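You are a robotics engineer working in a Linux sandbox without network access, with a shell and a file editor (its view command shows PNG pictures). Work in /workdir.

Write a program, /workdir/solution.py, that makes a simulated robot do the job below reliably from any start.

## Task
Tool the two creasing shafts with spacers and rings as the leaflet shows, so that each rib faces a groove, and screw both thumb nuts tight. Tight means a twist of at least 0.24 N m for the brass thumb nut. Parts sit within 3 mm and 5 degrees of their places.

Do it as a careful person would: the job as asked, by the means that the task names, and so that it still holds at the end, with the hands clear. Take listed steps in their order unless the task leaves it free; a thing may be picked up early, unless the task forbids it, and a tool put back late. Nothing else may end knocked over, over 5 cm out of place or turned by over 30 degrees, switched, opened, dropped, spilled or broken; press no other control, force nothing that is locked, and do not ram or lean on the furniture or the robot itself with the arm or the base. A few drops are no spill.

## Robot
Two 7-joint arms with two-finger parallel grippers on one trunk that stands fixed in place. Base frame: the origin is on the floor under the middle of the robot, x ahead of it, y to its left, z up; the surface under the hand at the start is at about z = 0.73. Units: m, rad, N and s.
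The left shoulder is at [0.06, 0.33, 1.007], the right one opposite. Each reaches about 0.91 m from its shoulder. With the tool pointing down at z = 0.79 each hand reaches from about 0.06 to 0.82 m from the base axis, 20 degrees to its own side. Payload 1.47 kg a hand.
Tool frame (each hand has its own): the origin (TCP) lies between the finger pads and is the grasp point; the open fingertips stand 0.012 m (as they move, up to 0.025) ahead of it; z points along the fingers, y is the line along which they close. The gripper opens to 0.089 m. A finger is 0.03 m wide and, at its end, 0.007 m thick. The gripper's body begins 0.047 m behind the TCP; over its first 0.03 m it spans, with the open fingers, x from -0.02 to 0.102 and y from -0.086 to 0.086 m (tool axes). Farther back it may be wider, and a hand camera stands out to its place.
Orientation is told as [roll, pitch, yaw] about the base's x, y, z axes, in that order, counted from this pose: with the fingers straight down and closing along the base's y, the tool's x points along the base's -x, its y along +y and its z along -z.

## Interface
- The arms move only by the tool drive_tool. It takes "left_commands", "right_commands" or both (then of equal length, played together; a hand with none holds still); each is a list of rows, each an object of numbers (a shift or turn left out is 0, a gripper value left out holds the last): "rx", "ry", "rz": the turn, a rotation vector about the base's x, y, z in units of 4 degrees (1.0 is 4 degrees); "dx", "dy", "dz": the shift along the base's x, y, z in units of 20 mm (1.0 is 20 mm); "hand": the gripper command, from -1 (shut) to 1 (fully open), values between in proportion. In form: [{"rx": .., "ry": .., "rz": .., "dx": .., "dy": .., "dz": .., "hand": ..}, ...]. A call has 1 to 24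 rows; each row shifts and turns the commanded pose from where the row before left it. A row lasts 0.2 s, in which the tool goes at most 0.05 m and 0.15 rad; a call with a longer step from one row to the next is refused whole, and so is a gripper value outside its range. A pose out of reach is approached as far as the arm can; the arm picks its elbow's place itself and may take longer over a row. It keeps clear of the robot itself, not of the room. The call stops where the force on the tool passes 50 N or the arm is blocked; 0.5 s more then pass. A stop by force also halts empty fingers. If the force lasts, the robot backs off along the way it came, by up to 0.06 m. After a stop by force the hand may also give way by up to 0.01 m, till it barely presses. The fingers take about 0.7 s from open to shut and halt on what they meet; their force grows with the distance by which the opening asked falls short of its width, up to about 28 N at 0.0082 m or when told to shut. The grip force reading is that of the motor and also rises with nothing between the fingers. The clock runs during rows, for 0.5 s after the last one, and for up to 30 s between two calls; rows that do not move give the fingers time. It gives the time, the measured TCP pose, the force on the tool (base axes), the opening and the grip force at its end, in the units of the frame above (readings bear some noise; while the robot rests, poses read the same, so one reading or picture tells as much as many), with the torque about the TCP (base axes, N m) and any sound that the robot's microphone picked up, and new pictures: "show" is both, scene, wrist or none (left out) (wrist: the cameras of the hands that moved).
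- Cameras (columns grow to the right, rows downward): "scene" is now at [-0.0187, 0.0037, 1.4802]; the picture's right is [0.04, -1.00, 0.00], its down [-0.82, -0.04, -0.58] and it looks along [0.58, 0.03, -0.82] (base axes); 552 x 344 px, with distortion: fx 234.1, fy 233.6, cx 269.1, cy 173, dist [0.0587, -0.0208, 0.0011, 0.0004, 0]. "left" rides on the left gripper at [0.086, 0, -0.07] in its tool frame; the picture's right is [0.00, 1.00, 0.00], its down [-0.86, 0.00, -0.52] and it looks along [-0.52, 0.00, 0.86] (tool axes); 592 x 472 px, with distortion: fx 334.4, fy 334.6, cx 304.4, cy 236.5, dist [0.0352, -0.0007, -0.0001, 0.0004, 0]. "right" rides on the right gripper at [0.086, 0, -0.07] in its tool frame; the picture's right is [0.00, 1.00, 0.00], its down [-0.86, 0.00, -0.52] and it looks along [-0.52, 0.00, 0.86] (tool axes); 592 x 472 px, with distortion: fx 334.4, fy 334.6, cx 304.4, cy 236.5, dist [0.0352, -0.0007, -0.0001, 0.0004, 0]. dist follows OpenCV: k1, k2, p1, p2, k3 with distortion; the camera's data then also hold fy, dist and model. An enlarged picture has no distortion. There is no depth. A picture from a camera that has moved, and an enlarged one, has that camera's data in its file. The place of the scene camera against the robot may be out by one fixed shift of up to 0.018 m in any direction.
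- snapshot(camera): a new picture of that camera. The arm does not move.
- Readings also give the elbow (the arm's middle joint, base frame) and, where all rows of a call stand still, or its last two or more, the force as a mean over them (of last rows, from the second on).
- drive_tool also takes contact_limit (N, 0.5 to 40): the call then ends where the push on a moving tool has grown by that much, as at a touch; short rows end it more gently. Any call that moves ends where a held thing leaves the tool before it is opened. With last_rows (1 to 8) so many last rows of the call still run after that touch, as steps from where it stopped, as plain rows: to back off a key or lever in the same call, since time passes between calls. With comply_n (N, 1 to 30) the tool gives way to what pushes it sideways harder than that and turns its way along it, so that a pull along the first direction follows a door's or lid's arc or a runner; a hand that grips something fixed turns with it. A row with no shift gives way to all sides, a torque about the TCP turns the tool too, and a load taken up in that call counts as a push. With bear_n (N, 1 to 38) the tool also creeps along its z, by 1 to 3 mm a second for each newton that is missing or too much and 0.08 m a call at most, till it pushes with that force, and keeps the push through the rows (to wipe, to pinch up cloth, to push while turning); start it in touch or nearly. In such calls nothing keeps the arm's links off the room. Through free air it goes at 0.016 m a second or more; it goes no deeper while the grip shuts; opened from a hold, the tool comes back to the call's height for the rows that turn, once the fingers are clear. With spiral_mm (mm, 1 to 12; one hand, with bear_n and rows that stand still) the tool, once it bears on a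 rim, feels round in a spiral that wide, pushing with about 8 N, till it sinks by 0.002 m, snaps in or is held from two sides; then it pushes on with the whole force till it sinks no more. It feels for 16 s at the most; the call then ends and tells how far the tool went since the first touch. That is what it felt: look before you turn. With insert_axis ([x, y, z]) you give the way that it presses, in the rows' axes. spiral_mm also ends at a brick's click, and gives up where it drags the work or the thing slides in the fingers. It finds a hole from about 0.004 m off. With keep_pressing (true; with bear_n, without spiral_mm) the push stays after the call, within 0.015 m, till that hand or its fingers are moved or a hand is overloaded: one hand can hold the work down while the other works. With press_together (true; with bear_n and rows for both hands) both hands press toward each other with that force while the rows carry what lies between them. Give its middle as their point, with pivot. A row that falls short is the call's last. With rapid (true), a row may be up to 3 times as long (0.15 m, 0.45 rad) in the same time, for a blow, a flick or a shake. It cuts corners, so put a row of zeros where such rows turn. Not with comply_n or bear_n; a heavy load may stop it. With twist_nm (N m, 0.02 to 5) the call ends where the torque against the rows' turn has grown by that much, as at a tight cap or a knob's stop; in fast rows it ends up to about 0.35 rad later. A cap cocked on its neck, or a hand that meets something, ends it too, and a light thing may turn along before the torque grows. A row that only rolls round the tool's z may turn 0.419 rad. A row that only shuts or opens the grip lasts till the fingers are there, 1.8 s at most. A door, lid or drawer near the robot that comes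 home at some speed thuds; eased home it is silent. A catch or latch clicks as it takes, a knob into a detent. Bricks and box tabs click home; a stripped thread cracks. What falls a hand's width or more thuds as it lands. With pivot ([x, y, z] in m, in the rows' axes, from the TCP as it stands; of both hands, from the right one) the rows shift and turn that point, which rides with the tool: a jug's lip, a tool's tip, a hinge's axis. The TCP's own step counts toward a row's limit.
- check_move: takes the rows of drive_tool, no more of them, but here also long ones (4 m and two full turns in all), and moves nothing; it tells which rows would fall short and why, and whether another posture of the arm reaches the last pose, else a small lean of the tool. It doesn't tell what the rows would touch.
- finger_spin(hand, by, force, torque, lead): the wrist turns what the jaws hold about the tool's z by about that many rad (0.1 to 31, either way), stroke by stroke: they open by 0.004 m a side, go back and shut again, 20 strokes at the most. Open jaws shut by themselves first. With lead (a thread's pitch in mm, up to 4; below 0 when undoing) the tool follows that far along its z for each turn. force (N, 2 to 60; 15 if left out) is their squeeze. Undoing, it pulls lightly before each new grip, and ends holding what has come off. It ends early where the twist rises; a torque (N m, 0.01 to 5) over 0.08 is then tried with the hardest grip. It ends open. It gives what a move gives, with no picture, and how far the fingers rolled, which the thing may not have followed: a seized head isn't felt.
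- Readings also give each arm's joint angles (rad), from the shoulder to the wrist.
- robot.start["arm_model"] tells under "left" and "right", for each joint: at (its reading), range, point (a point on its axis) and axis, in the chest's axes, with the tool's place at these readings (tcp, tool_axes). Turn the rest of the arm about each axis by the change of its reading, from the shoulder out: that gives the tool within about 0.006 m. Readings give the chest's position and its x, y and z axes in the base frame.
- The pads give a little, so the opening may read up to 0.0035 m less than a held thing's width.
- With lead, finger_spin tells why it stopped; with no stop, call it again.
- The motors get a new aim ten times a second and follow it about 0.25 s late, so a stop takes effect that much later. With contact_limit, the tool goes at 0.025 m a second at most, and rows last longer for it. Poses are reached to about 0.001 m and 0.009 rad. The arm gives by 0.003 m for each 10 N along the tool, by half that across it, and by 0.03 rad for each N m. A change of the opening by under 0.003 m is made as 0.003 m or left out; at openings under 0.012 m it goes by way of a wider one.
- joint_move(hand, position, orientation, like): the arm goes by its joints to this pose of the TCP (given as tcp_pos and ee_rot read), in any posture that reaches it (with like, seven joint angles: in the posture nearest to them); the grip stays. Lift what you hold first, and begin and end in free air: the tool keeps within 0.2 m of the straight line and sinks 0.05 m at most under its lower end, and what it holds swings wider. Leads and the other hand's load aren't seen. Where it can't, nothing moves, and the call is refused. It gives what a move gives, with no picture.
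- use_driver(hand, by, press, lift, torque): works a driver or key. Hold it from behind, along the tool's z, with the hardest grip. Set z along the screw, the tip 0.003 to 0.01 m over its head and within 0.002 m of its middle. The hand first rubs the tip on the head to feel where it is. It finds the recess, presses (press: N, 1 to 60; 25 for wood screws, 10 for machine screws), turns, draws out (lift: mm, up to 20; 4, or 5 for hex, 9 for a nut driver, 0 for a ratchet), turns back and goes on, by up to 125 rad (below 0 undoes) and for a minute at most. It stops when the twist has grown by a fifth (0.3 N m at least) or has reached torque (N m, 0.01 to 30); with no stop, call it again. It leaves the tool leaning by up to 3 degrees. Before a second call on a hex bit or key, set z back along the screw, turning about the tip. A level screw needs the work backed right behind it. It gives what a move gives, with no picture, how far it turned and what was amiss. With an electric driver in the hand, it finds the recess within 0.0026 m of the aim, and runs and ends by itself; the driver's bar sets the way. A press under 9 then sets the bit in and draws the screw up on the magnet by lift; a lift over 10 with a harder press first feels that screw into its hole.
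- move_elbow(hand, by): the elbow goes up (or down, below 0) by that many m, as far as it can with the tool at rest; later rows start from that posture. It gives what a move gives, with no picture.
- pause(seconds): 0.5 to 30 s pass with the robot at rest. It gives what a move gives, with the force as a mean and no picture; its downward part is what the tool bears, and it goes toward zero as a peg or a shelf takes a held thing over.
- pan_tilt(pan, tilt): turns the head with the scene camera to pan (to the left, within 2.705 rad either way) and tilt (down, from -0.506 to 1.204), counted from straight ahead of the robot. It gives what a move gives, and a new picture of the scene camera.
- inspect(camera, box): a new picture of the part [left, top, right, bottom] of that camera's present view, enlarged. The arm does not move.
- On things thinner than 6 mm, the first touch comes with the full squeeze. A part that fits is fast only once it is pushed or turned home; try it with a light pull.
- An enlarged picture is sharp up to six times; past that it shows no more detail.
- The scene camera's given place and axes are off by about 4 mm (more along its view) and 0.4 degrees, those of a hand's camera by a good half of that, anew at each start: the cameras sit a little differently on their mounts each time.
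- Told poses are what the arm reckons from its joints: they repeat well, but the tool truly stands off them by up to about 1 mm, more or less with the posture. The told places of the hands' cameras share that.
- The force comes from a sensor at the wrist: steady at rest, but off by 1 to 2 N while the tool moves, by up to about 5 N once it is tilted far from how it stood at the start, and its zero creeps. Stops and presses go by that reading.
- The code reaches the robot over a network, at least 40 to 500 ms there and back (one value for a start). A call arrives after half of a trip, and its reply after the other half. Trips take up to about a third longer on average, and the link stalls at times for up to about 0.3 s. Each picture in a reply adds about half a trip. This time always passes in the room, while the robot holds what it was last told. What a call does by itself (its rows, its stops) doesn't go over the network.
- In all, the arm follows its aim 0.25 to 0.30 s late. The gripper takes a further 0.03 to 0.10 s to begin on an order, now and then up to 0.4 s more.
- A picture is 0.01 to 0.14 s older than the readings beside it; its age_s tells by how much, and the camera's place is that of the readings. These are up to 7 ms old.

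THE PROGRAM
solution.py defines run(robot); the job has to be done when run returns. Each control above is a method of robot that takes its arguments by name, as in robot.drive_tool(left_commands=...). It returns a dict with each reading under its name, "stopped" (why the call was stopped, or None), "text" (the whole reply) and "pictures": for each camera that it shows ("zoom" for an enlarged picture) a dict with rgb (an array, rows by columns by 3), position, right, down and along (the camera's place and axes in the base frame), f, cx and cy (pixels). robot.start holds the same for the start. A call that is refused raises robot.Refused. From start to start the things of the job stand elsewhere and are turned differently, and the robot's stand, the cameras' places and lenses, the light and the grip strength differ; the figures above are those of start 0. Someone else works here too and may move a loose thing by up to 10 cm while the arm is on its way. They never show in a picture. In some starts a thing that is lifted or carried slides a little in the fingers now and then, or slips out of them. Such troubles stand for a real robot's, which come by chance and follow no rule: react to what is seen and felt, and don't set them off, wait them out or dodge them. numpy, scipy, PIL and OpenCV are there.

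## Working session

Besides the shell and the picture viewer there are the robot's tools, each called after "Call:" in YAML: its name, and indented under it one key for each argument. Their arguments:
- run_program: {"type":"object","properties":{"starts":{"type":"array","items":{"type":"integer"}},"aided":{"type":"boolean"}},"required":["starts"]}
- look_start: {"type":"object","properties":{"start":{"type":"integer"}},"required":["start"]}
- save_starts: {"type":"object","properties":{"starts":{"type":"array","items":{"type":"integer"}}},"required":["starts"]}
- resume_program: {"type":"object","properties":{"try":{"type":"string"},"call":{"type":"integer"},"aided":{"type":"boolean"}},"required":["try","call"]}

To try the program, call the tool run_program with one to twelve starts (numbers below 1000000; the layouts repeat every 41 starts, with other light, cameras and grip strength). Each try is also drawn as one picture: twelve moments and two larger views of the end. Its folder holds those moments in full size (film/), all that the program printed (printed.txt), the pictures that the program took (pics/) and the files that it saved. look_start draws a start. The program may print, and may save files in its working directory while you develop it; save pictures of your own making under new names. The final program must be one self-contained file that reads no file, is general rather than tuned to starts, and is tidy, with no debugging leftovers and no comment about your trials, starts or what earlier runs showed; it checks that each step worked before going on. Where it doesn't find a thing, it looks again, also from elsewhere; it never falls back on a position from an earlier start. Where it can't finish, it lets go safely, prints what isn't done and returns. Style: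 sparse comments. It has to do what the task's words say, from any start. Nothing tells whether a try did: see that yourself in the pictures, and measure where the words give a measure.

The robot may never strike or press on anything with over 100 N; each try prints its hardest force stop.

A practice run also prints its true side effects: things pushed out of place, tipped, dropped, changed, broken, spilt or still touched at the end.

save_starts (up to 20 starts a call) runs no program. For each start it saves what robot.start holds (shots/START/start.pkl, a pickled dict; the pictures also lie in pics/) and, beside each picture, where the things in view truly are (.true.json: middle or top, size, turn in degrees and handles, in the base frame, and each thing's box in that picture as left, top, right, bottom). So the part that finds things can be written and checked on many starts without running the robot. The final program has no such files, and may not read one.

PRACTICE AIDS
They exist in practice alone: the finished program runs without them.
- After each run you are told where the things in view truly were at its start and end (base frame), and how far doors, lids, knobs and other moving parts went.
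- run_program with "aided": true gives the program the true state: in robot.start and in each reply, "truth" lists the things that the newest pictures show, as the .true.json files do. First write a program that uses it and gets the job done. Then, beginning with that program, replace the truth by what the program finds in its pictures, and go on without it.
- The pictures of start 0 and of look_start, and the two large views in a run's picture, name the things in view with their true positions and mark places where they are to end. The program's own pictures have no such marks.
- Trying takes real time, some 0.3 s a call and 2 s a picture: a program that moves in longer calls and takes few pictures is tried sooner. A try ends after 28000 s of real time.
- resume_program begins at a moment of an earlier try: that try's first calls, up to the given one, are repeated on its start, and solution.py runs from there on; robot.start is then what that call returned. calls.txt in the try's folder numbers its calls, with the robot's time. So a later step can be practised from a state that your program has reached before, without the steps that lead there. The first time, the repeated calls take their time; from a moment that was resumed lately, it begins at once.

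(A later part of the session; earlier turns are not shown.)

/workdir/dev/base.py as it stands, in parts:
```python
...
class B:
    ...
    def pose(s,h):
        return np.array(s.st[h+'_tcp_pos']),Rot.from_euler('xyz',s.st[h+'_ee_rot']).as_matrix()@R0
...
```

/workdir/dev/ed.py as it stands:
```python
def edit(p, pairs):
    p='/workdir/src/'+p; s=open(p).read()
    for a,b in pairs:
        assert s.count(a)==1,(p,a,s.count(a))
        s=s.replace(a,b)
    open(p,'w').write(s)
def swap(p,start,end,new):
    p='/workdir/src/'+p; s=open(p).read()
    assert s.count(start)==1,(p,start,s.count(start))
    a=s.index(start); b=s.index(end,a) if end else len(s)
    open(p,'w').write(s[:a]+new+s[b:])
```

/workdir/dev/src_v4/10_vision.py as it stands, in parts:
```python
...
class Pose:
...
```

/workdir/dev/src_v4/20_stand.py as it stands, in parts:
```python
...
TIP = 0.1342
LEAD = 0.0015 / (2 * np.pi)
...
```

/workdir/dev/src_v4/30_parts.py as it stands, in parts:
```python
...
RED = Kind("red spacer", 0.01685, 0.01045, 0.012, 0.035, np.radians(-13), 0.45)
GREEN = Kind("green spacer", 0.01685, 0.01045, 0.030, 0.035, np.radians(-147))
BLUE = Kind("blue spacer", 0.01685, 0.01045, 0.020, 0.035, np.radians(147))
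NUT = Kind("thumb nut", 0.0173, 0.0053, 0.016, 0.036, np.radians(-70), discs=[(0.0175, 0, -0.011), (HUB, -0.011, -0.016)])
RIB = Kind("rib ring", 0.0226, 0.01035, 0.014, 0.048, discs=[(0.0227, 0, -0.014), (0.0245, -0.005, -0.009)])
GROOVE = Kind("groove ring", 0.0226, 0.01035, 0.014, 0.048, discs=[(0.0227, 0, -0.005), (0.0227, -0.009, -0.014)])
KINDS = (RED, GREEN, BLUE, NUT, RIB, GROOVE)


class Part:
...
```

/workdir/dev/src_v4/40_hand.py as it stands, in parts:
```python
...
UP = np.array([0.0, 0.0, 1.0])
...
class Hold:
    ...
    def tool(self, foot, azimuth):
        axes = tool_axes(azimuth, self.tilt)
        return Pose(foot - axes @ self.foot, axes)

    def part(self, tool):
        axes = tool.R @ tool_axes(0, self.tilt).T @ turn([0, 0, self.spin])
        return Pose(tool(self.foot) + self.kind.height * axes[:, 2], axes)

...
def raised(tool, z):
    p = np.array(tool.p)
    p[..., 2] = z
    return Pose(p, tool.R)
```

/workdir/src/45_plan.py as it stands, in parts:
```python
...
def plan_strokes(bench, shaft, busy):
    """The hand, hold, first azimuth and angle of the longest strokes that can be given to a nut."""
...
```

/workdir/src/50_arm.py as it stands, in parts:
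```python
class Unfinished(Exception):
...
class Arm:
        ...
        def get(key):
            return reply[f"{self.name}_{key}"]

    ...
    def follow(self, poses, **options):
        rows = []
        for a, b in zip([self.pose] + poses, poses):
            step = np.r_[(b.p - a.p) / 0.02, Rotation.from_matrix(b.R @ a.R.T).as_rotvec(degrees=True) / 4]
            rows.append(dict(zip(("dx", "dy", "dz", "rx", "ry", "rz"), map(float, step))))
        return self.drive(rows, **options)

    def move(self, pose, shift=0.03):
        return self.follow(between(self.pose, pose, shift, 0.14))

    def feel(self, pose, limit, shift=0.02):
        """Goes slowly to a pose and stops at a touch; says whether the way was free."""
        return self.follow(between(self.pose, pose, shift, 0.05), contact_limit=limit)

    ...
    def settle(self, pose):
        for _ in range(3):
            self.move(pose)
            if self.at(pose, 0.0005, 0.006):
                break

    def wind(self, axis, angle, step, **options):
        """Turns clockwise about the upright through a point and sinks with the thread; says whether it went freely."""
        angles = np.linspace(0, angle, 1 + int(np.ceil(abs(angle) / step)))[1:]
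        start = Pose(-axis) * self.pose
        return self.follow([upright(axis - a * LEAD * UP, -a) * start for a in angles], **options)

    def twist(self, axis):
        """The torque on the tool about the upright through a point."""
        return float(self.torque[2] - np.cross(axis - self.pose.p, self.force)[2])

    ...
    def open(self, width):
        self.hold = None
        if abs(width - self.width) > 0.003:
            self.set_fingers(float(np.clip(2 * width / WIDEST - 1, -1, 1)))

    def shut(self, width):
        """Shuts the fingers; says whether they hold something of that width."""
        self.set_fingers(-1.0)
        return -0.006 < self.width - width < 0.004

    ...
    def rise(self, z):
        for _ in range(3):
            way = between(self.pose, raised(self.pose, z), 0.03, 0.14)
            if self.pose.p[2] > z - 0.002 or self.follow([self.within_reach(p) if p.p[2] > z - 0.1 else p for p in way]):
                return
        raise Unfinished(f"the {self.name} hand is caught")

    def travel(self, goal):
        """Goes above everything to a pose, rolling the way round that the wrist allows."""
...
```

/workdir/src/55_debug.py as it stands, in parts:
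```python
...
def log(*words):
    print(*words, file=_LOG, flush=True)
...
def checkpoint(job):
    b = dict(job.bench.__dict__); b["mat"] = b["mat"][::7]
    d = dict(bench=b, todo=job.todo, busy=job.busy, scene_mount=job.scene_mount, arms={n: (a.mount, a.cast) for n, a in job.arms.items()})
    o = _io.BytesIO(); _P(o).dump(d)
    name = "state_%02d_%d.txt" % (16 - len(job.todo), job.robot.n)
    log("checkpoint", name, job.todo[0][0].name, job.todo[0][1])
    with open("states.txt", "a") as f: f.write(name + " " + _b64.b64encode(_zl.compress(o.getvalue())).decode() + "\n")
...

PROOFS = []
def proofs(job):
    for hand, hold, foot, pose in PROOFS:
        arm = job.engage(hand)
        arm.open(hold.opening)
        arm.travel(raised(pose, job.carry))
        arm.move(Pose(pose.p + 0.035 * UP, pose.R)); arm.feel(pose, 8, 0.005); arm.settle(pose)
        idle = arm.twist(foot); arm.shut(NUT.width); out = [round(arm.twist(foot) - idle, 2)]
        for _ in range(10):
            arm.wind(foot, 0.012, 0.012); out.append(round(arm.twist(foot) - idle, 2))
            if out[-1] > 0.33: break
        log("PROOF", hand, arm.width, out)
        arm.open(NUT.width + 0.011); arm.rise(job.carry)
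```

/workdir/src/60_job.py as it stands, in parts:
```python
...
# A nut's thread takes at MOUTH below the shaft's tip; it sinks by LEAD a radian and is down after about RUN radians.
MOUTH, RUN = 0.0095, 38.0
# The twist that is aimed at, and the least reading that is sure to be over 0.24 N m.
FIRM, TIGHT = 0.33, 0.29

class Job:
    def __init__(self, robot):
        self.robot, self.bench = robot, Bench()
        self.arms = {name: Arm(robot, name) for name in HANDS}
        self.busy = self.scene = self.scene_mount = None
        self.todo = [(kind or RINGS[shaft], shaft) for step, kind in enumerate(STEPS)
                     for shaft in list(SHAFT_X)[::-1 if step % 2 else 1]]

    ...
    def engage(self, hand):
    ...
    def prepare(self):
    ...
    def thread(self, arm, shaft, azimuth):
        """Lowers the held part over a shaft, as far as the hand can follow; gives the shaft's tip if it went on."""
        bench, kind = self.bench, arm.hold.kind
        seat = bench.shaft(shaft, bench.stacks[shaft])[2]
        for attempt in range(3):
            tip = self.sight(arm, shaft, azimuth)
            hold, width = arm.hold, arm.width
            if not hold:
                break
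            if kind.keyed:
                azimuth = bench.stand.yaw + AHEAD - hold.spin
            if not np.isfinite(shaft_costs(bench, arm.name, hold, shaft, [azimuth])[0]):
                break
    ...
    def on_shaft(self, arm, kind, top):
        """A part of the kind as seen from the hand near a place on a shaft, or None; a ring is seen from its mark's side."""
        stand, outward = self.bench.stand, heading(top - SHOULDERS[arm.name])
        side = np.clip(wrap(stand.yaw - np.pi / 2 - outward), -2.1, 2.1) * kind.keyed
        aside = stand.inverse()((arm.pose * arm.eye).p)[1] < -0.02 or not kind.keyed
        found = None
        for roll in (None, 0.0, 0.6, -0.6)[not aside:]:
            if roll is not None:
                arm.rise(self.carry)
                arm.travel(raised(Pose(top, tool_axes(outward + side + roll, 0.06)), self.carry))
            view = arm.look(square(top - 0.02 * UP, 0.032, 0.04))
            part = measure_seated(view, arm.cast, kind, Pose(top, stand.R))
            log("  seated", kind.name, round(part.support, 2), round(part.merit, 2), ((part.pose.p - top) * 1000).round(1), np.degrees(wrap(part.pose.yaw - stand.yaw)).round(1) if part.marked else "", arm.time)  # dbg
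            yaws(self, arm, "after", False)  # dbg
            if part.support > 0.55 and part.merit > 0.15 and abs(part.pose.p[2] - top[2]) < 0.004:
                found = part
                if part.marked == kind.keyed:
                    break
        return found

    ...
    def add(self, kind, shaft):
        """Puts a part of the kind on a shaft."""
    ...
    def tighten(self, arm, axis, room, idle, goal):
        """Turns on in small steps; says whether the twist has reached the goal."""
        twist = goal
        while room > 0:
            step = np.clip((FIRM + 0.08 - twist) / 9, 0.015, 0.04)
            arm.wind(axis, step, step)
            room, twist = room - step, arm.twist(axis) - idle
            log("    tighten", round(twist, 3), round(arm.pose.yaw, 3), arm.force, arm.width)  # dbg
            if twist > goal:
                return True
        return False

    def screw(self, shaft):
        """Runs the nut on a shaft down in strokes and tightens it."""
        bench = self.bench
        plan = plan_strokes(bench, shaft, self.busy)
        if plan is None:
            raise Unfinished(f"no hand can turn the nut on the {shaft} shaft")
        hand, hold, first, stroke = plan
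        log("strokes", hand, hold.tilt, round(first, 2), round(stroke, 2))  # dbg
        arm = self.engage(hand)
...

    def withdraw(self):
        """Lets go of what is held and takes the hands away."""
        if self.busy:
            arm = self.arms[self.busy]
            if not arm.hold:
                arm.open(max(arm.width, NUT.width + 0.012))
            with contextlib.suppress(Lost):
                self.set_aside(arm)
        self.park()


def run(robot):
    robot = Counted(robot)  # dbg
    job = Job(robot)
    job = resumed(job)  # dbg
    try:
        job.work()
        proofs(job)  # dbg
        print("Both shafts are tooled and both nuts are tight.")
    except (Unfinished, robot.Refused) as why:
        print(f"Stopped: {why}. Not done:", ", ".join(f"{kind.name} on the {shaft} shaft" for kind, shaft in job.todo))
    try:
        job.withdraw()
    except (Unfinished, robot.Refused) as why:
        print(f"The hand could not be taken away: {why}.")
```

```bash
cd /workdir
cat src/35_bench.py; grep -B6 -A6 refind runs/031_start88/log.txt | grep -v YAW | cut -c1-220
```

```text
# The leaflet's frame lies in the middle of its lower edge; it leans back along its x.
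SHEET = np.array([(0, 0.21, 0.002), (0, -0.21, 0.002), (0.15, -0.21, 0.263), (0.15, 0.21, 0.263)])


def sheet_points(across, up):
    """Points of the leaflet's face, given as shares of its width from the left and of its height."""
    return SHEET[0] + np.multiply.outer(across, SHEET[1] - SHEET[0]) + np.multiply.outer(up, SHEET[3] - SHEET[0])


def sheet_shape(eye):
    return np.vstack([segment(a, b, 30, 0.03) for a, b in zip(SHEET, np.roll(SHEET, -1, 0))])


def find_leaflet(view, level):
    """The place where a sheet of the leaflet's size is brighter than its surroundings and its dark panel."""
    bright = np.log(view.soft.min(axis=2) + 10)
    white = np.percentile(bright[:view.size[1] // 2], 98)
    t = np.linspace(0.08, 0.92, 6)

    def rim(inset):
        sides = [(t, 0 * t + inset), (t, 0 * t + 1 - inset), (0 * t + inset * 0.7, t), (0 * t + 1 - inset * 0.7, t)]
        return np.vstack([sheet_points(*side) for side in sides])

    panel = 0.62 + 0.3 * t
    points = np.vstack([rim(0.022), sheet_points(0.75 + 0.2 * t, 0.33 + 0 * t), sheet_points(0.33 + 0.13 * t, 0.2 + 0 * t),
                        rim(-0.04), sheet_points(panel, 0.09 + 0 * t), sheet_points(panel, 0.18 + 0 * t)])
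    feet = lattice(0.75 + span(0.36, 0.008), span(0.45, 0.008), [level])
    best = (0.0, None)
    for yaw in span(0.3, 0.06):
        pixels = view.project(feet[:, None] + upright([0, 0, 0], yaw)(points))
        inner, outer = np.split(view.sample(pixels, bright), 2, axis=1)
        score = np.clip(inner - outer, -0.3, 0.3) + 0.3 * np.minimum(inner - white + 0.3, 0)
        score = score.mean(axis=1) * view.inside(pixels).mean(axis=1)
        if score.max() > best[0]:
            best = (score.max(), upright(feet[score.argmax()], yaw))
    if best[0] < 0.13:
        return None
    return fit([view], sheet_shape, best[1], [0.01, 0.01, 0, 0, 0, 0.05], (0.012, 0.006))[0]


def spot_stand(view, leaflet, level):
    """Rough pose of the stand's blue plate, either way round."""
    middle = np.array([0.55, 0.0, level])
    plan = Plan(view, middle, (0.4, 0.55), level + PLATE[2], 0.004)
    blue = likeness(BLUE, plan.rgb, mat_cast(view, leaflet([-0.15, 0, 0]), (0.13, 0.3))) * plan.seen
    blue *= leaflet.inverse()(lattice(plan.x, plan.y, [level]))[:, 0].reshape(blue.shape) < 0.01
    dx, dy = plan.offsets(0.16)
    best = (0.4, None)
    for yaw in np.radians(np.arange(0, 180, 5)):
        outside = np.maximum(np.abs(dx * np.cos(yaw) + dy * np.sin(yaw)) - PLATE[0],
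                             np.abs(dy * np.cos(yaw) - dx * np.sin(yaw)) - PLATE[1])
        score = plan.mean_over(blue, outside < 0) - plan.mean_over(blue, (outside > 0.002) & (outside < 0.02))
        for value, point in plan.peaks(score, best[0], 0.1)[:1]:
            best = (value, upright(point, yaw))
    return best[1]


def measure_stand(view, rough, stacks=None):
    """The stand near a rough pose, turned the way its yellow label says; gives the pose and its support."""
    shape, options = stand_shape(stacks), []
    cast = mat_cast(view, rough.p - [0, 0, PLATE[2]], (0.16, 0.2))
    label = lattice(SHAFT_X["rib"] + span(0.015, 0.005), -0.036 + span(0.003, 0.003), [0])
    steps = lattice(span(0.018, 0.002), span(0.018, 0.002), [0], [0], [0], span(0.075, 0.025))
    for half_turn in (0, np.pi):
        pose = best_pose(view, shape, rough.nudged([0, 0, 0, 0, 0, half_turn]), steps, 0.001)
        pose, support = fit([view], shape, pose, [0.004, 0.004, 0.012, 0, 0, 0.03], (0.005, 0.003, 0.002, 0.0012))
        yellow = float(likeness(NUT, view.colours(pose(label)), cast).mean())
        options.append((support + yellow, pose, support * (yellow > 0.2)))
    return max(options, key=lambda option: option[0])[1:]


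def square(middle, half, height=0.0):
    """Corners of an upright box that stands on the middle."""
    half = np.broadcast_to(half, 2)
    return middle + lattice([-half[0], half[0]], [-half[1], half[1]], [0, height])


class Bench:
    """What is known of the table: the mat, the leaflet, the stand and the loose parts."""

    def __init__(self):
        self.level = 0.735
        self.leaflet = self.stand = self.mat = self.open_mat = None
        self.stacks = dict.fromkeys(SHAFT_X, 0.0)
        self.parts, self.letdowns, self.strays = [], [], set()

    def shaft(self, name, height):
        return self.stand([SHAFT_X[name], 0, height])

    def from_shafts(self, point):
        return min(np.linalg.norm((self.shaft(name, 0) - point)[:2]) for name in SHAFT_X)

    def loose(self, kind):
        return [part for part in self.parts if part.kind is kind]

    def note(self, found):
        self.parts = found + [old for old in self.parts if all(old.distance(new.middle) > 0.027 for new in found)]

    def forget(self, part):
        self.parts = [other for other in self.parts if other is not part]

    def floor(self, part):
        """The height of what a part lies on."""
        low = part.middle[2] - part.kind.resting(part.pose.lean)
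        return low if low > self.level + 0.008 else self.level

    def avoid(self, spot):
        self.open_mat = self.open_mat[np.linalg.norm((self.open_mat - spot)[:, :2], axis=1) > 0.05]

    def map_mat(self, view):
        """Finds the mat and the patches of it that look bare; gives its chroma."""
        near = self.leaflet([-0.17, 0, 0])
        cast = mat_cast(view, near, (0.14, 0.3))
        plan = Plan(view, near, (0.35, 0.65), self.level, 0.005)
        like = (mat_likeness(plan.rgb, cast) > 0.4) & plan.seen
        labels = cv2.connectedComponents(like.astype(np.uint8), connectivity=4)[1]
        points = lattice(plan.x, plan.y, [self.level]).reshape(like.shape + (3,))
        close = like & (np.linalg.norm(points - self.stand.p, axis=2) < 0.2)
        mat = labels == np.bincount(labels[close], minlength=2).argmax()
        bare = plan.mean_over(mat, np.hypot(*plan.offsets(0.035)) < 0.035) > 0.97
        self.mat, self.open_mat = points[mat], points[::3, ::3][bare[::3, ::3]]
        return cast

    def parts_in(self, view, cast, middle, half):
        """The loose parts within half of a point; kinds that may have fallen are looked for in any pose."""
        bodies = [self.stand(square(np.zeros(3), PLATE[:2], -PLATE[2])), self.leaflet(SHEET)]
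        bodies += [square(self.shaft(name, 0), 0.018, height) for name, height in self.stacks.items() if height]
        bodies += [self.stand(label_outline(x)[:, :3]) for x in SHAFT_X.values()]
        plate, *screens = (cv2.convexHull(view.project(corners).astype(np.float32)) for corners in bodies)
        middle, edge = np.r_[middle[:2], self.level], self.mat[:, 0].min() - 0.05

        def hidden(point, hulls):
            pixel = tuple(map(float, view.project(point)))
            return point[0] < edge or any(cv2.pointPolygonTest(hull, pixel, False) >= 0 for hull in hulls)

        found = find_parts(view, cast, middle, half, lambda point: hidden(point, [plate, *screens]))
        plain = [part for part in found if part.merit > 0.75]
        for kind in self.strays:
            points = [point for point in spot_strays(view, cast, kind, middle, half)
                      if point[0] > edge + 0.045 and not hidden(point, screens) and all(part.distance(point) > 0.027 for part in plain)]
            for point in points[:5]:
                for floor in (self.level, self.stand.p[2])[:1 + (kind is not BLUE and hidden(point, [plate]))]:
                    found.append(measure_stray(view, cast, kind, point, floor))
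        return distinct([part for part in found if self.credible(part) and not hidden(part.middle, screens)])

    def credible(self, part):
        """A sighting has to be clearer where the part lies oddly, or where the hand has gone in vain."""
        vain = sum(other.kind is part.kind and other.distance(part.middle) < 0.015 for other in self.letdowns)
        return part.merit > (0.45 if part.upright else 0.52) + 0.1 * vain

    def obstacles(self, near, but=None, within=0.2):
        """Balls [x, y, z, radius] that stand for all that a hand could meet near a point, but one part or shaft."""
        x, y = PLATE[:2]
        groups = [(self.stand([p for a in (-1, 1) for p in lattice(span(x, 0.006), [a * y], [0])]), 0.0),
                  (self.stand([p for a in (-1, 1) for p in lattice([a * x], span(y, 0.005), [0])]), 0.0),
                  (self.leaflet(sheet_points(*lattice(np.linspace(0, 1, 22), np.linspace(0, 1, 16)).T)), 0.011)]
        for name, stack in self.stacks.items():
            if name != but:
                groups += [([self.shaft(name, z)], 0.026 if z < stack else 0.012) for z in np.arange(0, TIP, 0.008)]
        for part in self.parts:
            if part is not but and part.distance(near) < within:
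                depths = (0, 0.008) if part.upright else np.linspace(0, part.kind.height, 3)
                groups += [(part.pose(arc(part.kind.width / 2 + 0.0005, -z, count=24)[:, :3]), 0.0) for z in depths]
        balls = np.vstack([np.c_[points, np.full(len(points), radius)] for points, radius in groups])
        apart = np.linalg.norm(balls[:, :2] - near[:2], axis=1)
        return balls[apart < np.where(balls[:, 2] > self.level + 0.06, 0.45, within)]

    def free_spots(self, but=None):
        """Bare places of the mat, well apart, those that both arms reach best first."""
        points = self.open_mat
        points = points[self.leaflet.inverse()(points)[:, 0] < -0.07]
        points = points[np.max(np.abs(self.stand.inverse()(points)[:, :2]) - PLATE[:2], axis=1) > 0.05]
        for part in self.parts:
            if part is not but:
                points = points[np.linalg.norm(points[:, :2] - part.middle[:2], axis=1) > 0.065]
        spots = []
        brink = ramp(points[:, 0] - self.mat[:, 0].min(), 0.09, 0.04)
        for point in points[np.argsort(np.hypot(points[:, 0] - 0.35, 1.5 * points[:, 1]) + 0.12 * brink)]:
            if all(np.linalg.norm(point[:2] - other[:2]) > 0.05 for other in spots):
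                spots.append(np.r_[point[:2], self.level])
        return spots
  seen [('rib', 0.3985, 0.1419, 0.7322, 0.98, 0.02, 118), ('thu', 0.4712, 0.2255, 0.7324, 0.72, 0.1, '')]
plan rib ring rib left [0.398 0.142 0.739] tilt 0.0 w 0.048 az 6.38 1.27 spot None release None cost 0.0
  close [-0.1  0.8  2.3] 0.98 0.02 -0.7
  held 0.0444 [-0.   0.  25.9] [ 0.7 -0.8 27. ]
  sight part 0.82 [-0.4 -2.6 -0.1] tilt -0.004 spin -1.4 True tip 0.73 [-5.2  1.1  0. ] 0.0444
  refind [ 0.477  -0.0015  0.7546] -176.4 0.8482490272373541
  sight part 0.85 [-0.1  0.4  0.1] tilt -0.001 spin 0.0 True tip 0.8 [-0.1  0.7  0. ] 0.0444
  thread [-0.5 -1.4 -0.3] depth 67.3 [ 0.5 -2.9 -0.5] [-0.05  0.01  0.01] 0.0444
  seated rib ring 0.99 0.99 [ 0.9 -0.6 -0.4] 1.0 306.5
```

```bash
cd /workdir && python3 - <<'E'
import sys; sys.path.insert(0,'dev')
from ed import *
swap('60_job.py','    def screw(self','    def withdraw','''    def meet_nut(self, arm, hold, foot, azimuth):
        """Lowers the open fingers round a nut on a shaft; gives the place of its foot as seen."""
        arm.open(hold.opening)
        arm.travel(raised(hold.tool(foot, azimuth), self.carry))
        arm.move(hold.tool(foot + 0.035 * UP, azimuth))
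        nut = self.on_shaft(arm, NUT, foot + NUT.height * UP)
        if nut is None:
            raise Unfinished("a nut is not seen on its shaft")
        foot = np.r_[nut.pose.p[:2], foot[2]]
        arm.travel(hold.tool(foot + 0.035 * UP, azimuth))
        arm.feel(hold.tool(foot, azimuth), 8, 0.005)
        return foot

    def screw(self, shaft):
        """Runs the nut on a shaft down in strokes and tightens it; gives the angle by which it was turned."""
        bench, down = self.bench, shaft in self.nut_sides
        plan = plan_strokes(bench, shaft, self.busy)
        if plan is None:
            raise Unfinished(f"no hand can turn the nut on the {shaft} shaft")
        hand, hold, first, stroke = plan
        log("strokes", hand, hold.tilt, round(first, 2), round(stroke, 2))  # dbg
        arm, seat = self.engage(hand), bench.shaft(shaft, STACK)
        begin = first - (first - self.nut_sides.get(shaft, first)) % NUT_SIDE
        foot = self.meet_nut(arm, hold, seat if down else bench.shaft(shaft, TIP - MOUTH), begin)

        def gone():
            return (first - arm.pose.yaw + 0.3) % (2 * np.pi) - 0.3

        turned, goal, tight = 0.0, FIRM, False
        for count in itertools.count(1):
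            arm.settle(hold.tool(foot, begin))
            idle = arm.twist(foot)
            tare = arm.force  # dbg
            if not arm.shut(NUT.width):
                raise Unfinished(f"the nut on the {shaft} shaft could not be gripped")
            log("  grip", (arm.force - tare).round(1), arm.width)  # dbg
            room = stroke - (first - begin)
            brisk = np.clip(RUN - 5 - turned, 0, room)
            if down or not (arm.wind(foot, brisk, 0.14, twist_nm=0.13) and arm.wind(foot, room - brisk, 0.05, twist_nm=0.13)):
                tight = self.tighten(arm, foot, min(stroke - gone(), 0.9), idle, goal)
                goal = max(goal - 0.015, TIGHT)
            angle, on_corners = gone() - (first - begin), arm.width > NUT.width - 0.0006
            turned += angle
            foot[2] = max(foot[2] - angle * LEAD, seat[2])
            log("  turned", round(turned, 2), round(1000 * (foot[2] - seat[2]), 1), round(arm.twist(foot) - idle, 3), (arm.force - tare).round(1), arm.time)  # dbg
            arm.open(NUT.width + 0.011)
            if tight:
                break
            if turned > (0.2 if down else 1.5) * RUN or count > 80:
                raise Unfinished(f"the nut on the {shaft} shaft does not get tight")
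            # The pads bear most on the nut's flat sides; once they have found two, they keep to sides.
            begin = first - (gone() + 0.16 * on_corners) % NUT_SIDE
            back = np.linspace(first - gone(), begin, 2 + int(abs(gone()) / 0.4))[1:]
            arm.follow([hold.tool(foot, azimuth) for azimuth in back], rapid=True)
        self.nut_sides[shaft] = arm.pose.yaw
        PROOFS[shaft] = (hand, hold, foot.copy(), arm.pose)  # dbg
        arm.move(Pose(arm.pose.p + 0.035 * UP, arm.pose.R))
        seen = self.on_shaft(arm, NUT, np.r_[foot[:2], seat[2] + NUT.height])
        arm.rise(self.carry)
        if seen is None:
            raise Unfinished(f"the nut on the {shaft} shaft is tight but not down on the spacer")
        return turned

    def work(self):
        if self.bench.stand is None:  # dbg
            self.prepare()  # dbg
        # final: self.prepare()
        while self.todo:
            checkpoint(self)  # dbg
            kind, shaft = self.todo[0]
            self.add(kind, shaft)
            if kind is NUT:
                self.screw(shaft)
            self.bench.stacks[shaft] += kind.height
            self.todo.pop(0)
        # Long work on one nut lets the other stack settle, so that nut is tightened once more.
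        for shaft in list(self.nut_sides) * 2:
            if self.screw(shaft) < 0.15:
                break

''')
edit('60_job.py',[('''        self.busy = self.scene = self.scene_mount = None
''','''        self.busy = self.scene = self.scene_mount = None
        self.nut_sides = {}
'''),
('FIRM, TIGHT = 0.33, 0.29','FIRM, TIGHT = 0.35, 0.29'),
('MOUTH, RUN = 0.0095, 38.0\n','MOUTH, RUN = 0.0095, 38.0\nNUT_SIDE = 2 * np.pi / 12\n'),
('abs(part.pose.p[2] - top[2]) < 0.004:','-0.007 < part.pose.p[2] - top[2] < 0.004:'),
('(FIRM + 0.08 - twist)','(FIRM + 0.07 - twist)'),
('''        print(f"Stopped: {why}. Not done:", ", ".join(f"{kind.name} on the {shaft} shaft" for kind, shaft in job.todo))''',
'''        left = [f"{kind.name} on the {shaft} shaft" for kind, shaft in job.todo] + ["the last check of the nuts"]
        print(f"Stopped: {why}. Not done: {', '.join(left)}.")''')])
edit('45_plan.py',[('''    seat = bench.shaft(shaft, bench.stacks[shaft])
    balls, options''','''    seat = bench.shaft(shaft, STACK)
    balls, options''')])
edit('55_debug.py',[('PROOFS = []','PROOFS = {}'),('in PROOFS:','in PROOFS.values():'),('log("PROOF", hand,','log("PROOF", hand, foot.round(2),')])
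E
cat src/20_stand.py | head -30
```

```text
# The stand's frame lies in the middle of its plate's top; the flats face its -y.
PLATE = np.array([0.12, 0.045, 0.02])
SHAFT_X = {"rib": -0.062, "groove": 0.062}
TIP = 0.1342
LEAD = 0.0015 / (2 * np.pi)


def label_outline(x):
    return frame(x - 0.02, x + 0.02, -0.042, -0.03, 0.0, 0.004)


def stand_shape(stacks=None):
    """Outline of the stand as seen from an eye; stacks holds the height of the parts on each shaft."""
    def shape(eye):
        x, y = PLATE[:2] - 0.0004
        pieces = [label_outline(at) for at in SHAFT_X.values()]
        for side in (-1, 1):
            if side * eye[1] < y:
                pieces.append(segment((-x, side * y, 0), (x, side * y, 0), 40, 0.02))
            if side * eye[0] < x:
                pieces.append(segment((side * x, -y, 0), (side * x, y, 0), 15, 0.05))
        outline = np.vstack(pieces)
        for name, at in SHAFT_X.items():
            stack = stacks[name] if stacks else 0.0
            outline = outline[~hidden_by_post(outline, eye, at, 0.011, TIP)]
            if stack:
                outline = outline[~hidden_by_post(outline, eye, at, 0.025, stack)]
        for name, at in SHAFT_X.items():
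            if not stacks or stacks[name] < TIP - 0.01:
                tip = tip_outline(eye - [at, 0, 0], not stacks or stacks[name] < 0.108)
```

```bash
cd /workdir && python3 - <<'E'
import sys; sys.path.insert(0,'dev')
from ed import *
edit('30_parts.py',[('KINDS = (RED, GREEN, BLUE, NUT, RIB, GROOVE)\n','KINDS = (RED, GREEN, BLUE, NUT, RIB, GROOVE)\nSTACK = 2 * RED.height + GREEN.height + BLUE.height + 3 * RIB.height\n')])
edit('60_job.py',[('        for count in itertools.count(1):\n','        for _ in range(8 + int(1.3 * RUN / (stroke - 0.3))):\n'),
('''            if turned > (0.2 if down else 1.5) * RUN or count > 80:
                raise Unfinished(f"the nut on the {shaft} shaft does not get tight")
''',''),
('''        self.nut_sides[shaft] = arm.pose.yaw
''','''        else:
            raise Unfinished(f"the nut on the {shaft} shaft does not get tight")
        self.nut_sides[shaft] = arm.pose.yaw
'''),
('FIRM, TIGHT = 0.35, 0.29','FIRM, TIGHT = 0.35, 0.28')])
E
python3 dev/build.py && sed -n '/def screw/,/def withdraw/p' src/60_job.py | grep -v '# dbg'
```

```text
1965 lines
    def screw(self, shaft):
        """Runs the nut on a shaft down in strokes and tightens it; gives the angle by which it was turned."""
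        bench, down = self.bench, shaft in self.nut_sides
        plan = plan_strokes(bench, shaft, self.busy)
        if plan is None:
            raise Unfinished(f"no hand can turn the nut on the {shaft} shaft")
        hand, hold, first, stroke = plan
        arm, seat = self.engage(hand), bench.shaft(shaft, STACK)
        begin = first - (first - self.nut_sides.get(shaft, first)) % NUT_SIDE
        foot = self.meet_nut(arm, hold, seat if down else bench.shaft(shaft, TIP - MOUTH), begin)

        def gone():
            return (first - arm.pose.yaw + 0.3) % (2 * np.pi) - 0.3

        turned, goal, tight = 0.0, FIRM, False
        for _ in range(8 + int(1.3 * RUN / (stroke - 0.3))):
            arm.settle(hold.tool(foot, begin))
            idle = arm.twist(foot)
            if not arm.shut(NUT.width):
                raise Unfinished(f"the nut on the {shaft} shaft could not be gripped")
            room = stroke - (first - begin)
            brisk = np.clip(RUN - 5 - turned, 0, room)
            if down or not (arm.wind(foot, brisk, 0.14, twist_nm=0.13) and arm.wind(foot, room - brisk, 0.05, twist_nm=0.13)):
                tight = self.tighten(arm, foot, min(stroke - gone(), 0.9), idle, goal)
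                goal = max(goal - 0.015, TIGHT)
            angle, on_corners = gone() - (first - begin), arm.width > NUT.width - 0.0006
            turned += angle
            foot[2] = max(foot[2] - angle * LEAD, seat[2])
            arm.open(NUT.width + 0.011)
            if tight:
                break
            # The pads bear most on the nut's flat sides; once they have found two, they keep to sides.
            begin = first - (gone() + 0.16 * on_corners) % NUT_SIDE
            back = np.linspace(first - gone(), begin, 2 + int(abs(gone()) / 0.4))[1:]
            arm.follow([hold.tool(foot, azimuth) for azimuth in back], rapid=True)
        else:
            raise Unfinished(f"the nut on the {shaft} shaft does not get tight")
        self.nut_sides[shaft] = arm.pose.yaw
        arm.move(Pose(arm.pose.p + 0.035 * UP, arm.pose.R))
        seen = self.on_shaft(arm, NUT, np.r_[foot[:2], seat[2] + NUT.height])
        arm.rise(self.carry)
        if seen is None:
            raise Unfinished(f"the nut on the {shaft} shaft is tight but not down on the spacer")
        return turned

    def work(self):
        # final: self.prepare()
        while self.todo:
            kind, shaft = self.todo[0]
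            self.add(kind, shaft)
            if kind is NUT:
                self.screw(shaft)
            self.bench.stacks[shaft] += kind.height
            self.todo.pop(0)
        # Long work on one nut lets the other stack settle, so that nut is tightened once more.
        for shaft in list(self.nut_sides) * 2:
            if self.screw(shaft) < 0.15:
                break

    def withdraw(self):
```

Call:
run_program:
  starts: [92,94,95,97,98,100,101,103]
  aided: true

```text
start 92: the program ran to its end; ended at 1169 s after 665 calls; force stops 1, the hardest at 50 N; side effects: none; picture: runs/034_start92/film.png
truly, at the start (base frame, m): creasing shaft stand middle [0.435, -0.088, 0.813], turned 170.0 degrees; red spacer middle [0.301, 0.357, 0.741], turned 169.0 degrees; rib ring middle [0.398, 0.114, 0.743], turned 85.0 degrees; green spacer middle [0.498, 0.139, 0.751], turned -151.0 degrees; rib ring middle [0.57, 0.144, 0.743], turned -17.0 degrees; blue spacer middle [0.556, 0.315, 0.746], turned -127.0 degrees; rib ring middle [0.326, 0.154, 0.743], turned -80.0 degrees; red spacer middle [0.395, 0.237, 0.742], turned -4.0 degrees; red spacer middle [0.506, -0.282, 0.742], turned -175.0 degrees; groove ring middle [0.37, -0.312, 0.743], turned 169.0 degrees; green spacer middle [0.444, -0.315, 0.751], turned -139.0 degrees; groove ring middle [0.573, -0.306, 0.743], turned -121.0 degrees; blue spacer middle [0.334, -0.422, 0.746], turned 74.0 degrees; groove ring middle [0.287, -0.329, 0.743], turned -29.0 degrees; red spacer middle [0.503, -0.351, 0.742], turned 178.0 degrees; brass thumb nut middle [0.412, 0.327, 0.744], turned -109.0 degrees
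truly, at the end (base frame, m): creasing shaft stand middle [0.435, -0.087, 0.813], turned 170.0 degrees; red spacer middle [0.374, -0.076, 0.866], turned -160.0 degrees; rib ring middle [0.496, -0.099, 0.775], turned 169.0 degrees; green spacer middle [0.495, -0.099, 0.797], turned -142.0 degrees; rib ring middle [0.496, -0.098, 0.853], turned 169.0 degrees; blue spacer middle [0.374, -0.076, 0.836], turned -128.0 degrees; rib ring middle [0.496, -0.099, 0.819], turned 172.0 degrees; groove ring middle [0.374, -0.076, 0.775], turned 170.0 degrees; green spacer middle [0.374, -0.076, 0.797], turned -142.0 degrees; groove ring middle [0.374, -0.076, 0.819], turned 171.0 degrees; blue spacer middle [0.495, -0.098, 0.836], turned 72.0 degrees; groove ring middle [0.374, -0.077, 0.853], turned 168.0 degrees; red spacer middle [0.496, -0.099, 0.866], turned 174.0 degrees; brass thumb nut middle [0.374, -0.076, 0.879], turned -112.0 degrees; brass thumb nut middle [0.496, -0.099, 0.879], turned 179.0 degrees; folded red t-shirt middle [0.431, -0.575, 0.761], turned -89.0 degrees
Both shafts are tooled and both nuts are tight.

start 94: the program ran to its end; ended at 1246 s after 689 calls; force stops 0; side effects: none; picture: runs/034_start94/film.png
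truly, at the start (base frame, m): creasing shaft stand middle [0.626, 0.129, 0.813], turned -97.0 degrees; red spacer middle [0.686, 0.329, 0.742], turned -129.0 degrees; rib ring middle [0.462, 0.279, 0.743], turned 76.0 degrees; green spacer middle [0.55, 0.508, 0.751], turned 132.0 degrees; rib ring middle [0.683, 0.413, 0.743], turned 11.0 degrees; blue spacer middle [0.413, 0.453, 0.746], turned -133.0 degrees; rib ring middle [0.391, 0.371, 0.743], turned 85.0 degrees; red spacer middle [0.502, 0.444, 0.742], turned 16.0 degrees; red spacer middle [0.434, -0.176, 0.742], turned 145.0 degrees; groove ring middle [0.7, -0.15, 0.743], turned 93.0 degrees; green spacer middle [0.696, -0.056, 0.751], turned 139.0 degrees; groove ring middle [0.402, 0.013, 0.743], turned 54.0 degrees; blue spacer middle [0.522, -0.255, 0.746], turned -52.0 degrees; groove ring middle [0.513, 0.114, 0.743], turned -1.0 degrees; red spacer middle [0.448, 0.117, 0.742], turned 49.0 degrees; brass thumb nut middle [0.579, 0.318, 0.744], turned -39.0 degrees
truly, at the end (base frame, m): creasing shaft stand middle [0.626, 0.129, 0.813], turned -97.0 degrees; red spacer middle [0.619, 0.068, 0.866], turned -139.0 degrees; rib ring middle [0.634, 0.191, 0.775], turned -95.0 degrees; green spacer middle [0.634, 0.19, 0.797], turned 122.0 degrees; rib ring middle [0.634, 0.19, 0.819], turned -97.0 degrees; blue spacer middle [0.634, 0.19, 0.836], turned -136.0 degrees; rib ring middle [0.634, 0.191, 0.853], turned -98.0 degrees; red spacer middle [0.634, 0.191, 0.865], turned 12.0 degrees; groove ring middle [0.619, 0.068, 0.819], turned -96.0 degrees; green spacer middle [0.618, 0.068, 0.797], turned 176.0 degrees; groove ring middle [0.619, 0.068, 0.853], turned -98.0 degrees; blue spacer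 middle [0.619, 0.068, 0.836], turned -55.0 degrees; groove ring middle [0.619, 0.067, 0.775], turned -98.0 degrees; red spacer middle [0.619, 0.068, 0.762], turned 50.0 degrees; brass thumb nut middle [0.619, 0.068, 0.879], turned -46.0 degrees; brass thumb nut middle [0.634, 0.191, 0.879], turned 61.0 degrees
Both shafts are tooled and both nuts are tight.

start 95: the program ran to its end; ended at 1222 s after 676 calls; force stops 0; side effects: none; picture: runs/034_start95/film.png
truly, at the start (base frame, m): creasing shaft stand middle [0.502, -0.022, 0.813], turned 151.0 degrees; red spacer middle [0.511, 0.203, 0.742], turned -29.0 degrees; rib ring middle [0.425, 0.128, 0.743], turned -133.0 degrees; green spacer middle [0.48, 0.268, 0.751], turned -117.0 degrees; rib ring middle [0.548, 0.303, 0.743], turned 11.0 degrees; blue spacer middle [0.654, 0.24, 0.746], turned 4.0 degrees; rib ring middle [0.358, 0.36, 0.741], turned -106.0 degrees; red spacer middle [0.616, 0.126, 0.742], turned -21.0 degrees; red spacer middle [0.478, -0.301, 0.742], turned -15.0 degrees; groove ring middle [0.54, -0.249, 0.743], turned -169.0 degrees; green spacer middle [0.415, -0.271, 0.751], turned 163.0 degrees; groove ring middle [0.553, -0.356, 0.743], turned 120.0 degrees; blue spacer middle [0.437, -0.407, 0.746], turned 48.0 degrees; groove ring middle [0.623, -0.171, 0.743], turned -1.0 degrees; red spacer middle [0.351, -0.162, 0.742], turned 79.0 degrees; brass thumb nut middle [0.382, 0.278, 0.744], turned 104.0 degrees
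truly, at the end (base frame, m): creasing shaft stand middle [0.502, -0.022, 0.813], turned 151.0 degrees; red spacer middle [0.556, -0.053, 0.866], turned -28.0 degrees; rib ring middle [0.556, -0.052, 0.775], turned 152.0 degrees; green spacer middle [0.447, 0.008, 0.797], turned -119.0 degrees; rib ring middle [0.556, -0.053, 0.819], turned 152.0 degrees; blue spacer middle [0.555, -0.053, 0.836], turned 0.0 degrees; rib ring middle [0.556, -0.053, 0.853], turned 151.0 degrees; red spacer middle [0.448, 0.008, 0.866], turned -24.0 degrees; red spacer middle [0.448, 0.008, 0.762], turned -30.0 degrees; groove ring middle [0.448, 0.009, 0.775], turned 152.0 degrees; green spacer middle [0.556, -0.053, 0.797], turned 164.0 degrees; groove ring middle [0.448, 0.009, 0.819], turned 152.0 degrees; blue spacer middle [0.448, 0.009, 0.836], turned 47.0 degrees; groove ring middle [0.448, 0.009, 0.853], turned 150.0 degrees; red spacer middle [0.556, -0.053, 0.762], turned 69.0 degrees; brass thumb nut middle [0.448, 0.008, 0.88], turned 113.0 degrees
Both shafts are tooled and both nuts are tight.

start 97: the program ran to its end; ended at 1123 s after 630 calls; force stops 0; side effects: none; picture: runs/034_start97/film.png
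truly, at the start (base frame, m): creasing shaft stand middle [0.571, -0.017, 0.813], turned 179.0 degrees; red spacer middle [0.694, 0.218, 0.742], turned -126.0 degrees; rib ring middle [0.627, 0.073, 0.743], turned 90.0 degrees; green spacer middle [0.365, 0.169, 0.751], turned -62.0 degrees; rib ring middle [0.638, 0.31, 0.743], turned -102.0 degrees; blue spacer middle [0.493, 0.326, 0.746], turned -158.0 degrees; rib ring middle [0.366, 0.287, 0.743], turned -59.0 degrees; red spacer middle [0.474, 0.225, 0.742], turned 33.0 degrees; red spacer middle [0.393, -0.07, 0.742], turned 139.0 degrees; groove ring middle [0.609, -0.342, 0.743], turned -100.0 degrees; green spacer middle [0.441, -0.16, 0.751], turned 28.0 degrees; groove ring middle [0.568, -0.109, 0.743], turned -32.0 degrees; blue spacer middle [0.527, -0.39, 0.746], turned -90.0 degrees; groove ring middle [0.418, -0.38, 0.743], turned -167.0 degrees; red spacer middle [0.485, -0.259, 0.742], turned -18.0 degrees; brass thumb nut middle [0.595, 0.138, 0.744], turned -60.0 degrees
truly, at the end (base frame, m): creasing shaft stand middle [0.571, -0.017, 0.813], turned 180.0 degrees; red spacer middle [0.509, -0.017, 0.866], turned -143.0 degrees; rib ring middle [0.633, -0.018, 0.775], turned 180.0 degrees; green spacer middle [0.509, -0.017, 0.797], turned -62.0 degrees; rib ring middle [0.633, -0.018, 0.853], turned -179.0 degrees; blue spacer middle [0.509, -0.017, 0.836], turned -160.0 degrees; rib ring middle [0.633, -0.018, 0.819], turned 180.0 degrees; red spacer middle [0.633, -0.018, 0.866], turned -38.0 degrees; groove ring middle [0.509, -0.017, 0.853], turned 177.0 degrees; green spacer middle [0.633, -0.017, 0.797], turned 8.0 degrees; groove ring middle [0.509, -0.016, 0.775], turned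 180.0 degrees; blue spacer middle [0.633, -0.018, 0.836], turned -90.0 degrees; groove ring middle [0.509, -0.016, 0.819], turned 179.0 degrees; red spacer middle [0.509, -0.016, 0.762], turned -12.0 degrees; brass thumb nut middle [0.509, -0.017, 0.88], turned -52.0 degrees; brass thumb nut middle [0.633, -0.018, 0.879], turned 0.0 degrees
Both shafts are tooled and both nuts are tight.

start 98: the program ran to its end; ended at 1285 s after 691 calls; force stops 0; side effects: none; picture: runs/034_start98/film.png
truly, at the start (base frame, m): creasing shaft stand middle [0.542, -0.05, 0.813], turned -90.0 degrees; red spacer middle [0.596, 0.116, 0.742], turned 107.0 degrees; rib ring middle [0.504, 0.324, 0.743], turned -69.0 degrees; green spacer middle [0.394, 0.33, 0.751], turned -163.0 degrees; rib ring middle [0.686, 0.231, 0.743], turned -154.0 degrees; blue spacer middle [0.426, 0.163, 0.746], turned -177.0 degrees; rib ring middle [0.457, 0.223, 0.743], turned 6.0 degrees; red spacer middle [0.547, 0.246, 0.742], turned -5.0 degrees; red spacer middle [0.415, -0.112, 0.742], turned -27.0 degrees; groove ring middle [0.617, -0.214, 0.743], turned -22.0 degrees; green spacer middle [0.386, -0.372, 0.751], turned 89.0 degrees; groove ring middle [0.399, -0.217, 0.743], turned -166.0 degrees; blue spacer middle [0.636, -0.406, 0.746], turned -45.0 degrees; groove ring middle [0.519, -0.259, 0.743], turned 87.0 degrees; red spacer middle [0.458, 0.017, 0.742], turned 42.0 degrees; brass thumb nut middle [0.596, 0.326, 0.744], turned -63.0 degrees
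truly, at the end (base frame, m): creasing shaft stand middle [0.543, -0.05, 0.813], turned -90.0 degrees; red spacer middle [0.543, 0.012, 0.866], turned 105.0 degrees; rib ring middle [0.543, 0.012, 0.819], turned -88.0 degrees; green spacer middle [0.542, -0.113, 0.797], turned -166.0 degrees; rib ring middle [0.543, 0.012, 0.853], turned -89.0 degrees; blue spacer middle [0.543, 0.011, 0.836], turned 179.0 degrees; rib ring middle [0.543, 0.012, 0.775], turned -89.0 degrees; red spacer middle [0.543, -0.112, 0.866], turned -6.0 degrees; red spacer middle [0.543, -0.112, 0.762], turned -47.0 degrees; groove ring middle [0.542, -0.112, 0.853], turned -90.0 degrees; green spacer middle [0.543, 0.012, 0.797], turned 88.0 degrees; groove ring middle [0.543, -0.112, 0.819], turned -92.0 degrees; blue spacer middle [0.542, -0.113, 0.836], turned -46.0 degrees; groove ring middle [0.542, -0.112, 0.775], turned -88.0 degrees; brass thumb nut middle [0.543, -0.112, 0.879], turned -90.0 degrees; brass thumb nut middle [0.543, 0.012, 0.879], turned 64.0 degrees
Both shafts are tooled and both nuts are tight.

start 100: the program ran to its end; ended at 1200 s after 685 calls; force stops 0; side effects: none; picture: runs/034_start100/film.png
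truly, at the start (base frame, m): creasing shaft stand middle [0.398, -0.036, 0.813], turned 157.0 degrees; red spacer middle [0.559, 0.124, 0.742], turned 127.0 degrees; rib ring middle [0.408, 0.186, 0.743], turned -32.0 degrees; green spacer middle [0.441, 0.281, 0.751], turned 0.0 degrees; rib ring middle [0.482, 0.145, 0.743], turned 100.0 degrees; blue spacer middle [0.5, 0.295, 0.746], turned -19.0 degrees; rib ring middle [0.592, 0.218, 0.743], turned -51.0 degrees; red spacer middle [0.249, 0.174, 0.742], turned -68.0 degrees; red spacer middle [0.45, -0.197, 0.742], turned 119.0 degrees; groove ring middle [0.537, -0.347, 0.743], turned -68.0 degrees; green spacer middle [0.394, -0.383, 0.751], turned -65.0 degrees; groove ring middle [0.315, -0.233, 0.743], turned 140.0 degrees; blue spacer middle [0.274, -0.392, 0.746], turned 39.0 degrees; groove ring middle [0.428, -0.307, 0.743], turned -129.0 degrees; red spacer middle [0.566, -0.21, 0.742], turned 49.0 degrees; brass thumb nut middle [0.281, 0.313, 0.744], turned 175.0 degrees
truly, at the end (base frame, m): creasing shaft stand middle [0.398, -0.036, 0.813], turned 157.0 degrees; red spacer middle [0.341, -0.012, 0.762], turned 129.0 degrees; rib ring middle [0.455, -0.06, 0.819], turned 156.0 degrees; green spacer middle [0.342, -0.012, 0.797], turned -5.0 degrees; rib ring middle [0.455, -0.06, 0.775], turned 160.0 degrees; blue spacer middle [0.455, -0.061, 0.836], turned -22.0 degrees; rib ring middle [0.455, -0.06, 0.853], turned 158.0 degrees; red spacer middle [0.456, -0.06, 0.866], turned -76.0 degrees; groove ring middle [0.341, -0.012, 0.853], turned 156.0 degrees; green spacer middle [0.456, -0.06, 0.797], turned -69.0 degrees; groove ring middle [0.341, -0.012, 0.775], turned 160.0 degrees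; blue spacer middle [0.341, -0.012, 0.836], turned 32.0 degrees; groove ring middle [0.341, -0.012, 0.819], turned 157.0 degrees; red spacer middle [0.341, -0.012, 0.866], turned 42.0 degrees; brass thumb nut middle [0.456, -0.06, 0.879], turned 154.0 degrees; brass thumb nut middle [0.341, -0.012, 0.879], turned -43.0 degrees
Both shafts are tooled and both nuts are tight.

start 101: the program ran to its end; ended at 1149 s after 670 calls; force stops 0; side effects: none; picture: runs/034_start101/film.png
truly, at the start (base frame, m): creasing shaft stand middle [0.594, 0.051, 0.813], turned -90.0 degrees; red spacer middle [0.563, 0.46, 0.74], turned -161.0 degrees; rib ring middle [0.433, 0.274, 0.743], turned 4.0 degrees; green spacer middle [0.7, 0.366, 0.751], turned -109.0 degrees; rib ring middle [0.706, 0.195, 0.743], turned -150.0 degrees; blue spacer middle [0.635, 0.454, 0.745], turned -80.0 degrees; rib ring middle [0.434, 0.394, 0.743], turned -71.0 degrees; red spacer middle [0.518, 0.312, 0.742], turned -152.0 degrees; red spacer middle [0.461, -0.057, 0.742], turned 173.0 degrees; groove ring middle [0.72, -0.219, 0.743], turned 155.0 degrees; green spacer middle [0.448, -0.209, 0.751], turned -179.0 degrees; groove ring middle [0.424, 0.009, 0.743], turned -137.0 degrees; blue spacer middle [0.692, -0.305, 0.746], turned -158.0 degrees; groove ring middle [0.604, -0.194, 0.743], turned 118.0 degrees; red spacer middle [0.694, 0.056, 0.742], turned -17.0 degrees; brass thumb nut middle [0.5, 0.456, 0.742], turned -73.0 degrees
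truly, at the end (base frame, m): creasing shaft stand middle [0.594, 0.051, 0.813], turned -90.0 degrees; red spacer middle [0.595, 0.113, 0.866], turned -154.0 degrees; rib ring middle [0.594, 0.113, 0.775], turned -91.0 degrees; green spacer middle [0.595, 0.113, 0.797], turned -108.0 degrees; rib ring middle [0.594, 0.113, 0.853], turned -88.0 degrees; blue spacer middle [0.596, -0.011, 0.836], turned -172.0 degrees; rib ring middle [0.594, 0.113, 0.819], turned -88.0 degrees; groove ring middle [0.595, -0.011, 0.853], turned -89.0 degrees; green spacer middle [0.595, -0.011, 0.797], turned -178.0 degrees; groove ring middle [0.594, -0.011, 0.775], turned -89.0 degrees; blue spacer middle [0.595, 0.113, 0.836], turned -158.0 degrees; groove ring middle [0.595, -0.011, 0.819], turned -90.0 degrees; red spacer middle [0.595, -0.011, 0.866], turned -23.0 degrees; brass thumb nut middle [0.5, 0.456, 0.742], turned -72.0 degrees; brass thumb nut middle [0.595, -0.011, 0.879], turned 117.0 degrees; folded red t-shirt middle [0.581, -0.475, 0.761], turned -89.0 degrees
Stopped: no thumb nut was found. Not done: thumb nut on the rib shaft, the last check of the nuts.

start 103: the program ran to its end; ended at 1248 s after 740 calls; force stops 0; side effects: none; picture: runs/034_start103/film.png
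truly, at the start (base frame, m): creasing shaft stand middle [0.661, 0.06, 0.813], turned -88.0 degrees; red spacer middle [0.486, 0.232, 0.742], turned 22.0 degrees; rib ring middle [0.694, 0.324, 0.743], turned -3.0 degrees; green spacer middle [0.501, 0.423, 0.751], turned 52.0 degrees; rib ring middle [0.756, 0.208, 0.743], turned -156.0 degrees; blue spacer middle [0.488, 0.361, 0.746], turned 138.0 degrees; rib ring middle [0.601, 0.329, 0.743], turned 11.0 degrees; red spacer middle [0.798, 0.35, 0.742], turned 98.0 degrees; red spacer middle [0.528, 0.113, 0.742], turned 84.0 degrees; groove ring middle [0.527, -0.23, 0.743], turned 176.0 degrees; green spacer middle [0.791, -0.124, 0.751], turned 36.0 degrees; groove ring middle [0.551, 0.004, 0.743], turned 176.0 degrees; blue spacer middle [0.624, -0.295, 0.746], turned -117.0 degrees; groove ring middle [0.791, -0.202, 0.743], turned 47.0 degrees; red spacer middle [0.672, -0.127, 0.742], turned -175.0 degrees; brass thumb nut middle [0.724, -0.293, 0.744], turned 178.0 degrees
truly, at the end (base frame, m): creasing shaft stand middle [0.661, 0.059, 0.813], turned -89.0 degrees; red spacer middle [0.663, -0.003, 0.762], turned -20.0 degrees; rib ring middle [0.66, 0.121, 0.819], turned -89.0 degrees; green spacer middle [0.66, 0.121, 0.797], turned 53.0 degrees; rib ring middle [0.66, 0.122, 0.853], turned -89.0 degrees; blue spacer middle [0.66, 0.121, 0.836], turned 137.0 degrees; rib ring middle [0.66, 0.121, 0.775], turned -88.0 degrees; red spacer middle [0.66, 0.121, 0.866], turned 97.0 degrees; groove ring middle [0.663, -0.002, 0.819], turned -90.0 degrees; green spacer middle [0.662, -0.002, 0.797], turned 89.0 degrees; groove ring middle [0.662, -0.003, 0.775], turned -90.0 degrees; blue spacer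 middle [0.663, -0.003, 0.836], turned -114.0 degrees; groove ring middle [0.663, -0.002, 0.853], turned -90.0 degrees; red spacer middle [0.663, -0.003, 0.866], turned -177.0 degrees; brass thumb nut middle [0.66, 0.121, 0.879], turned -123.0 degrees; brass thumb nut middle [0.663, -0.003, 0.879], turned 142.0 degrees
Both shafts are tooled and both nuts are tight.
```

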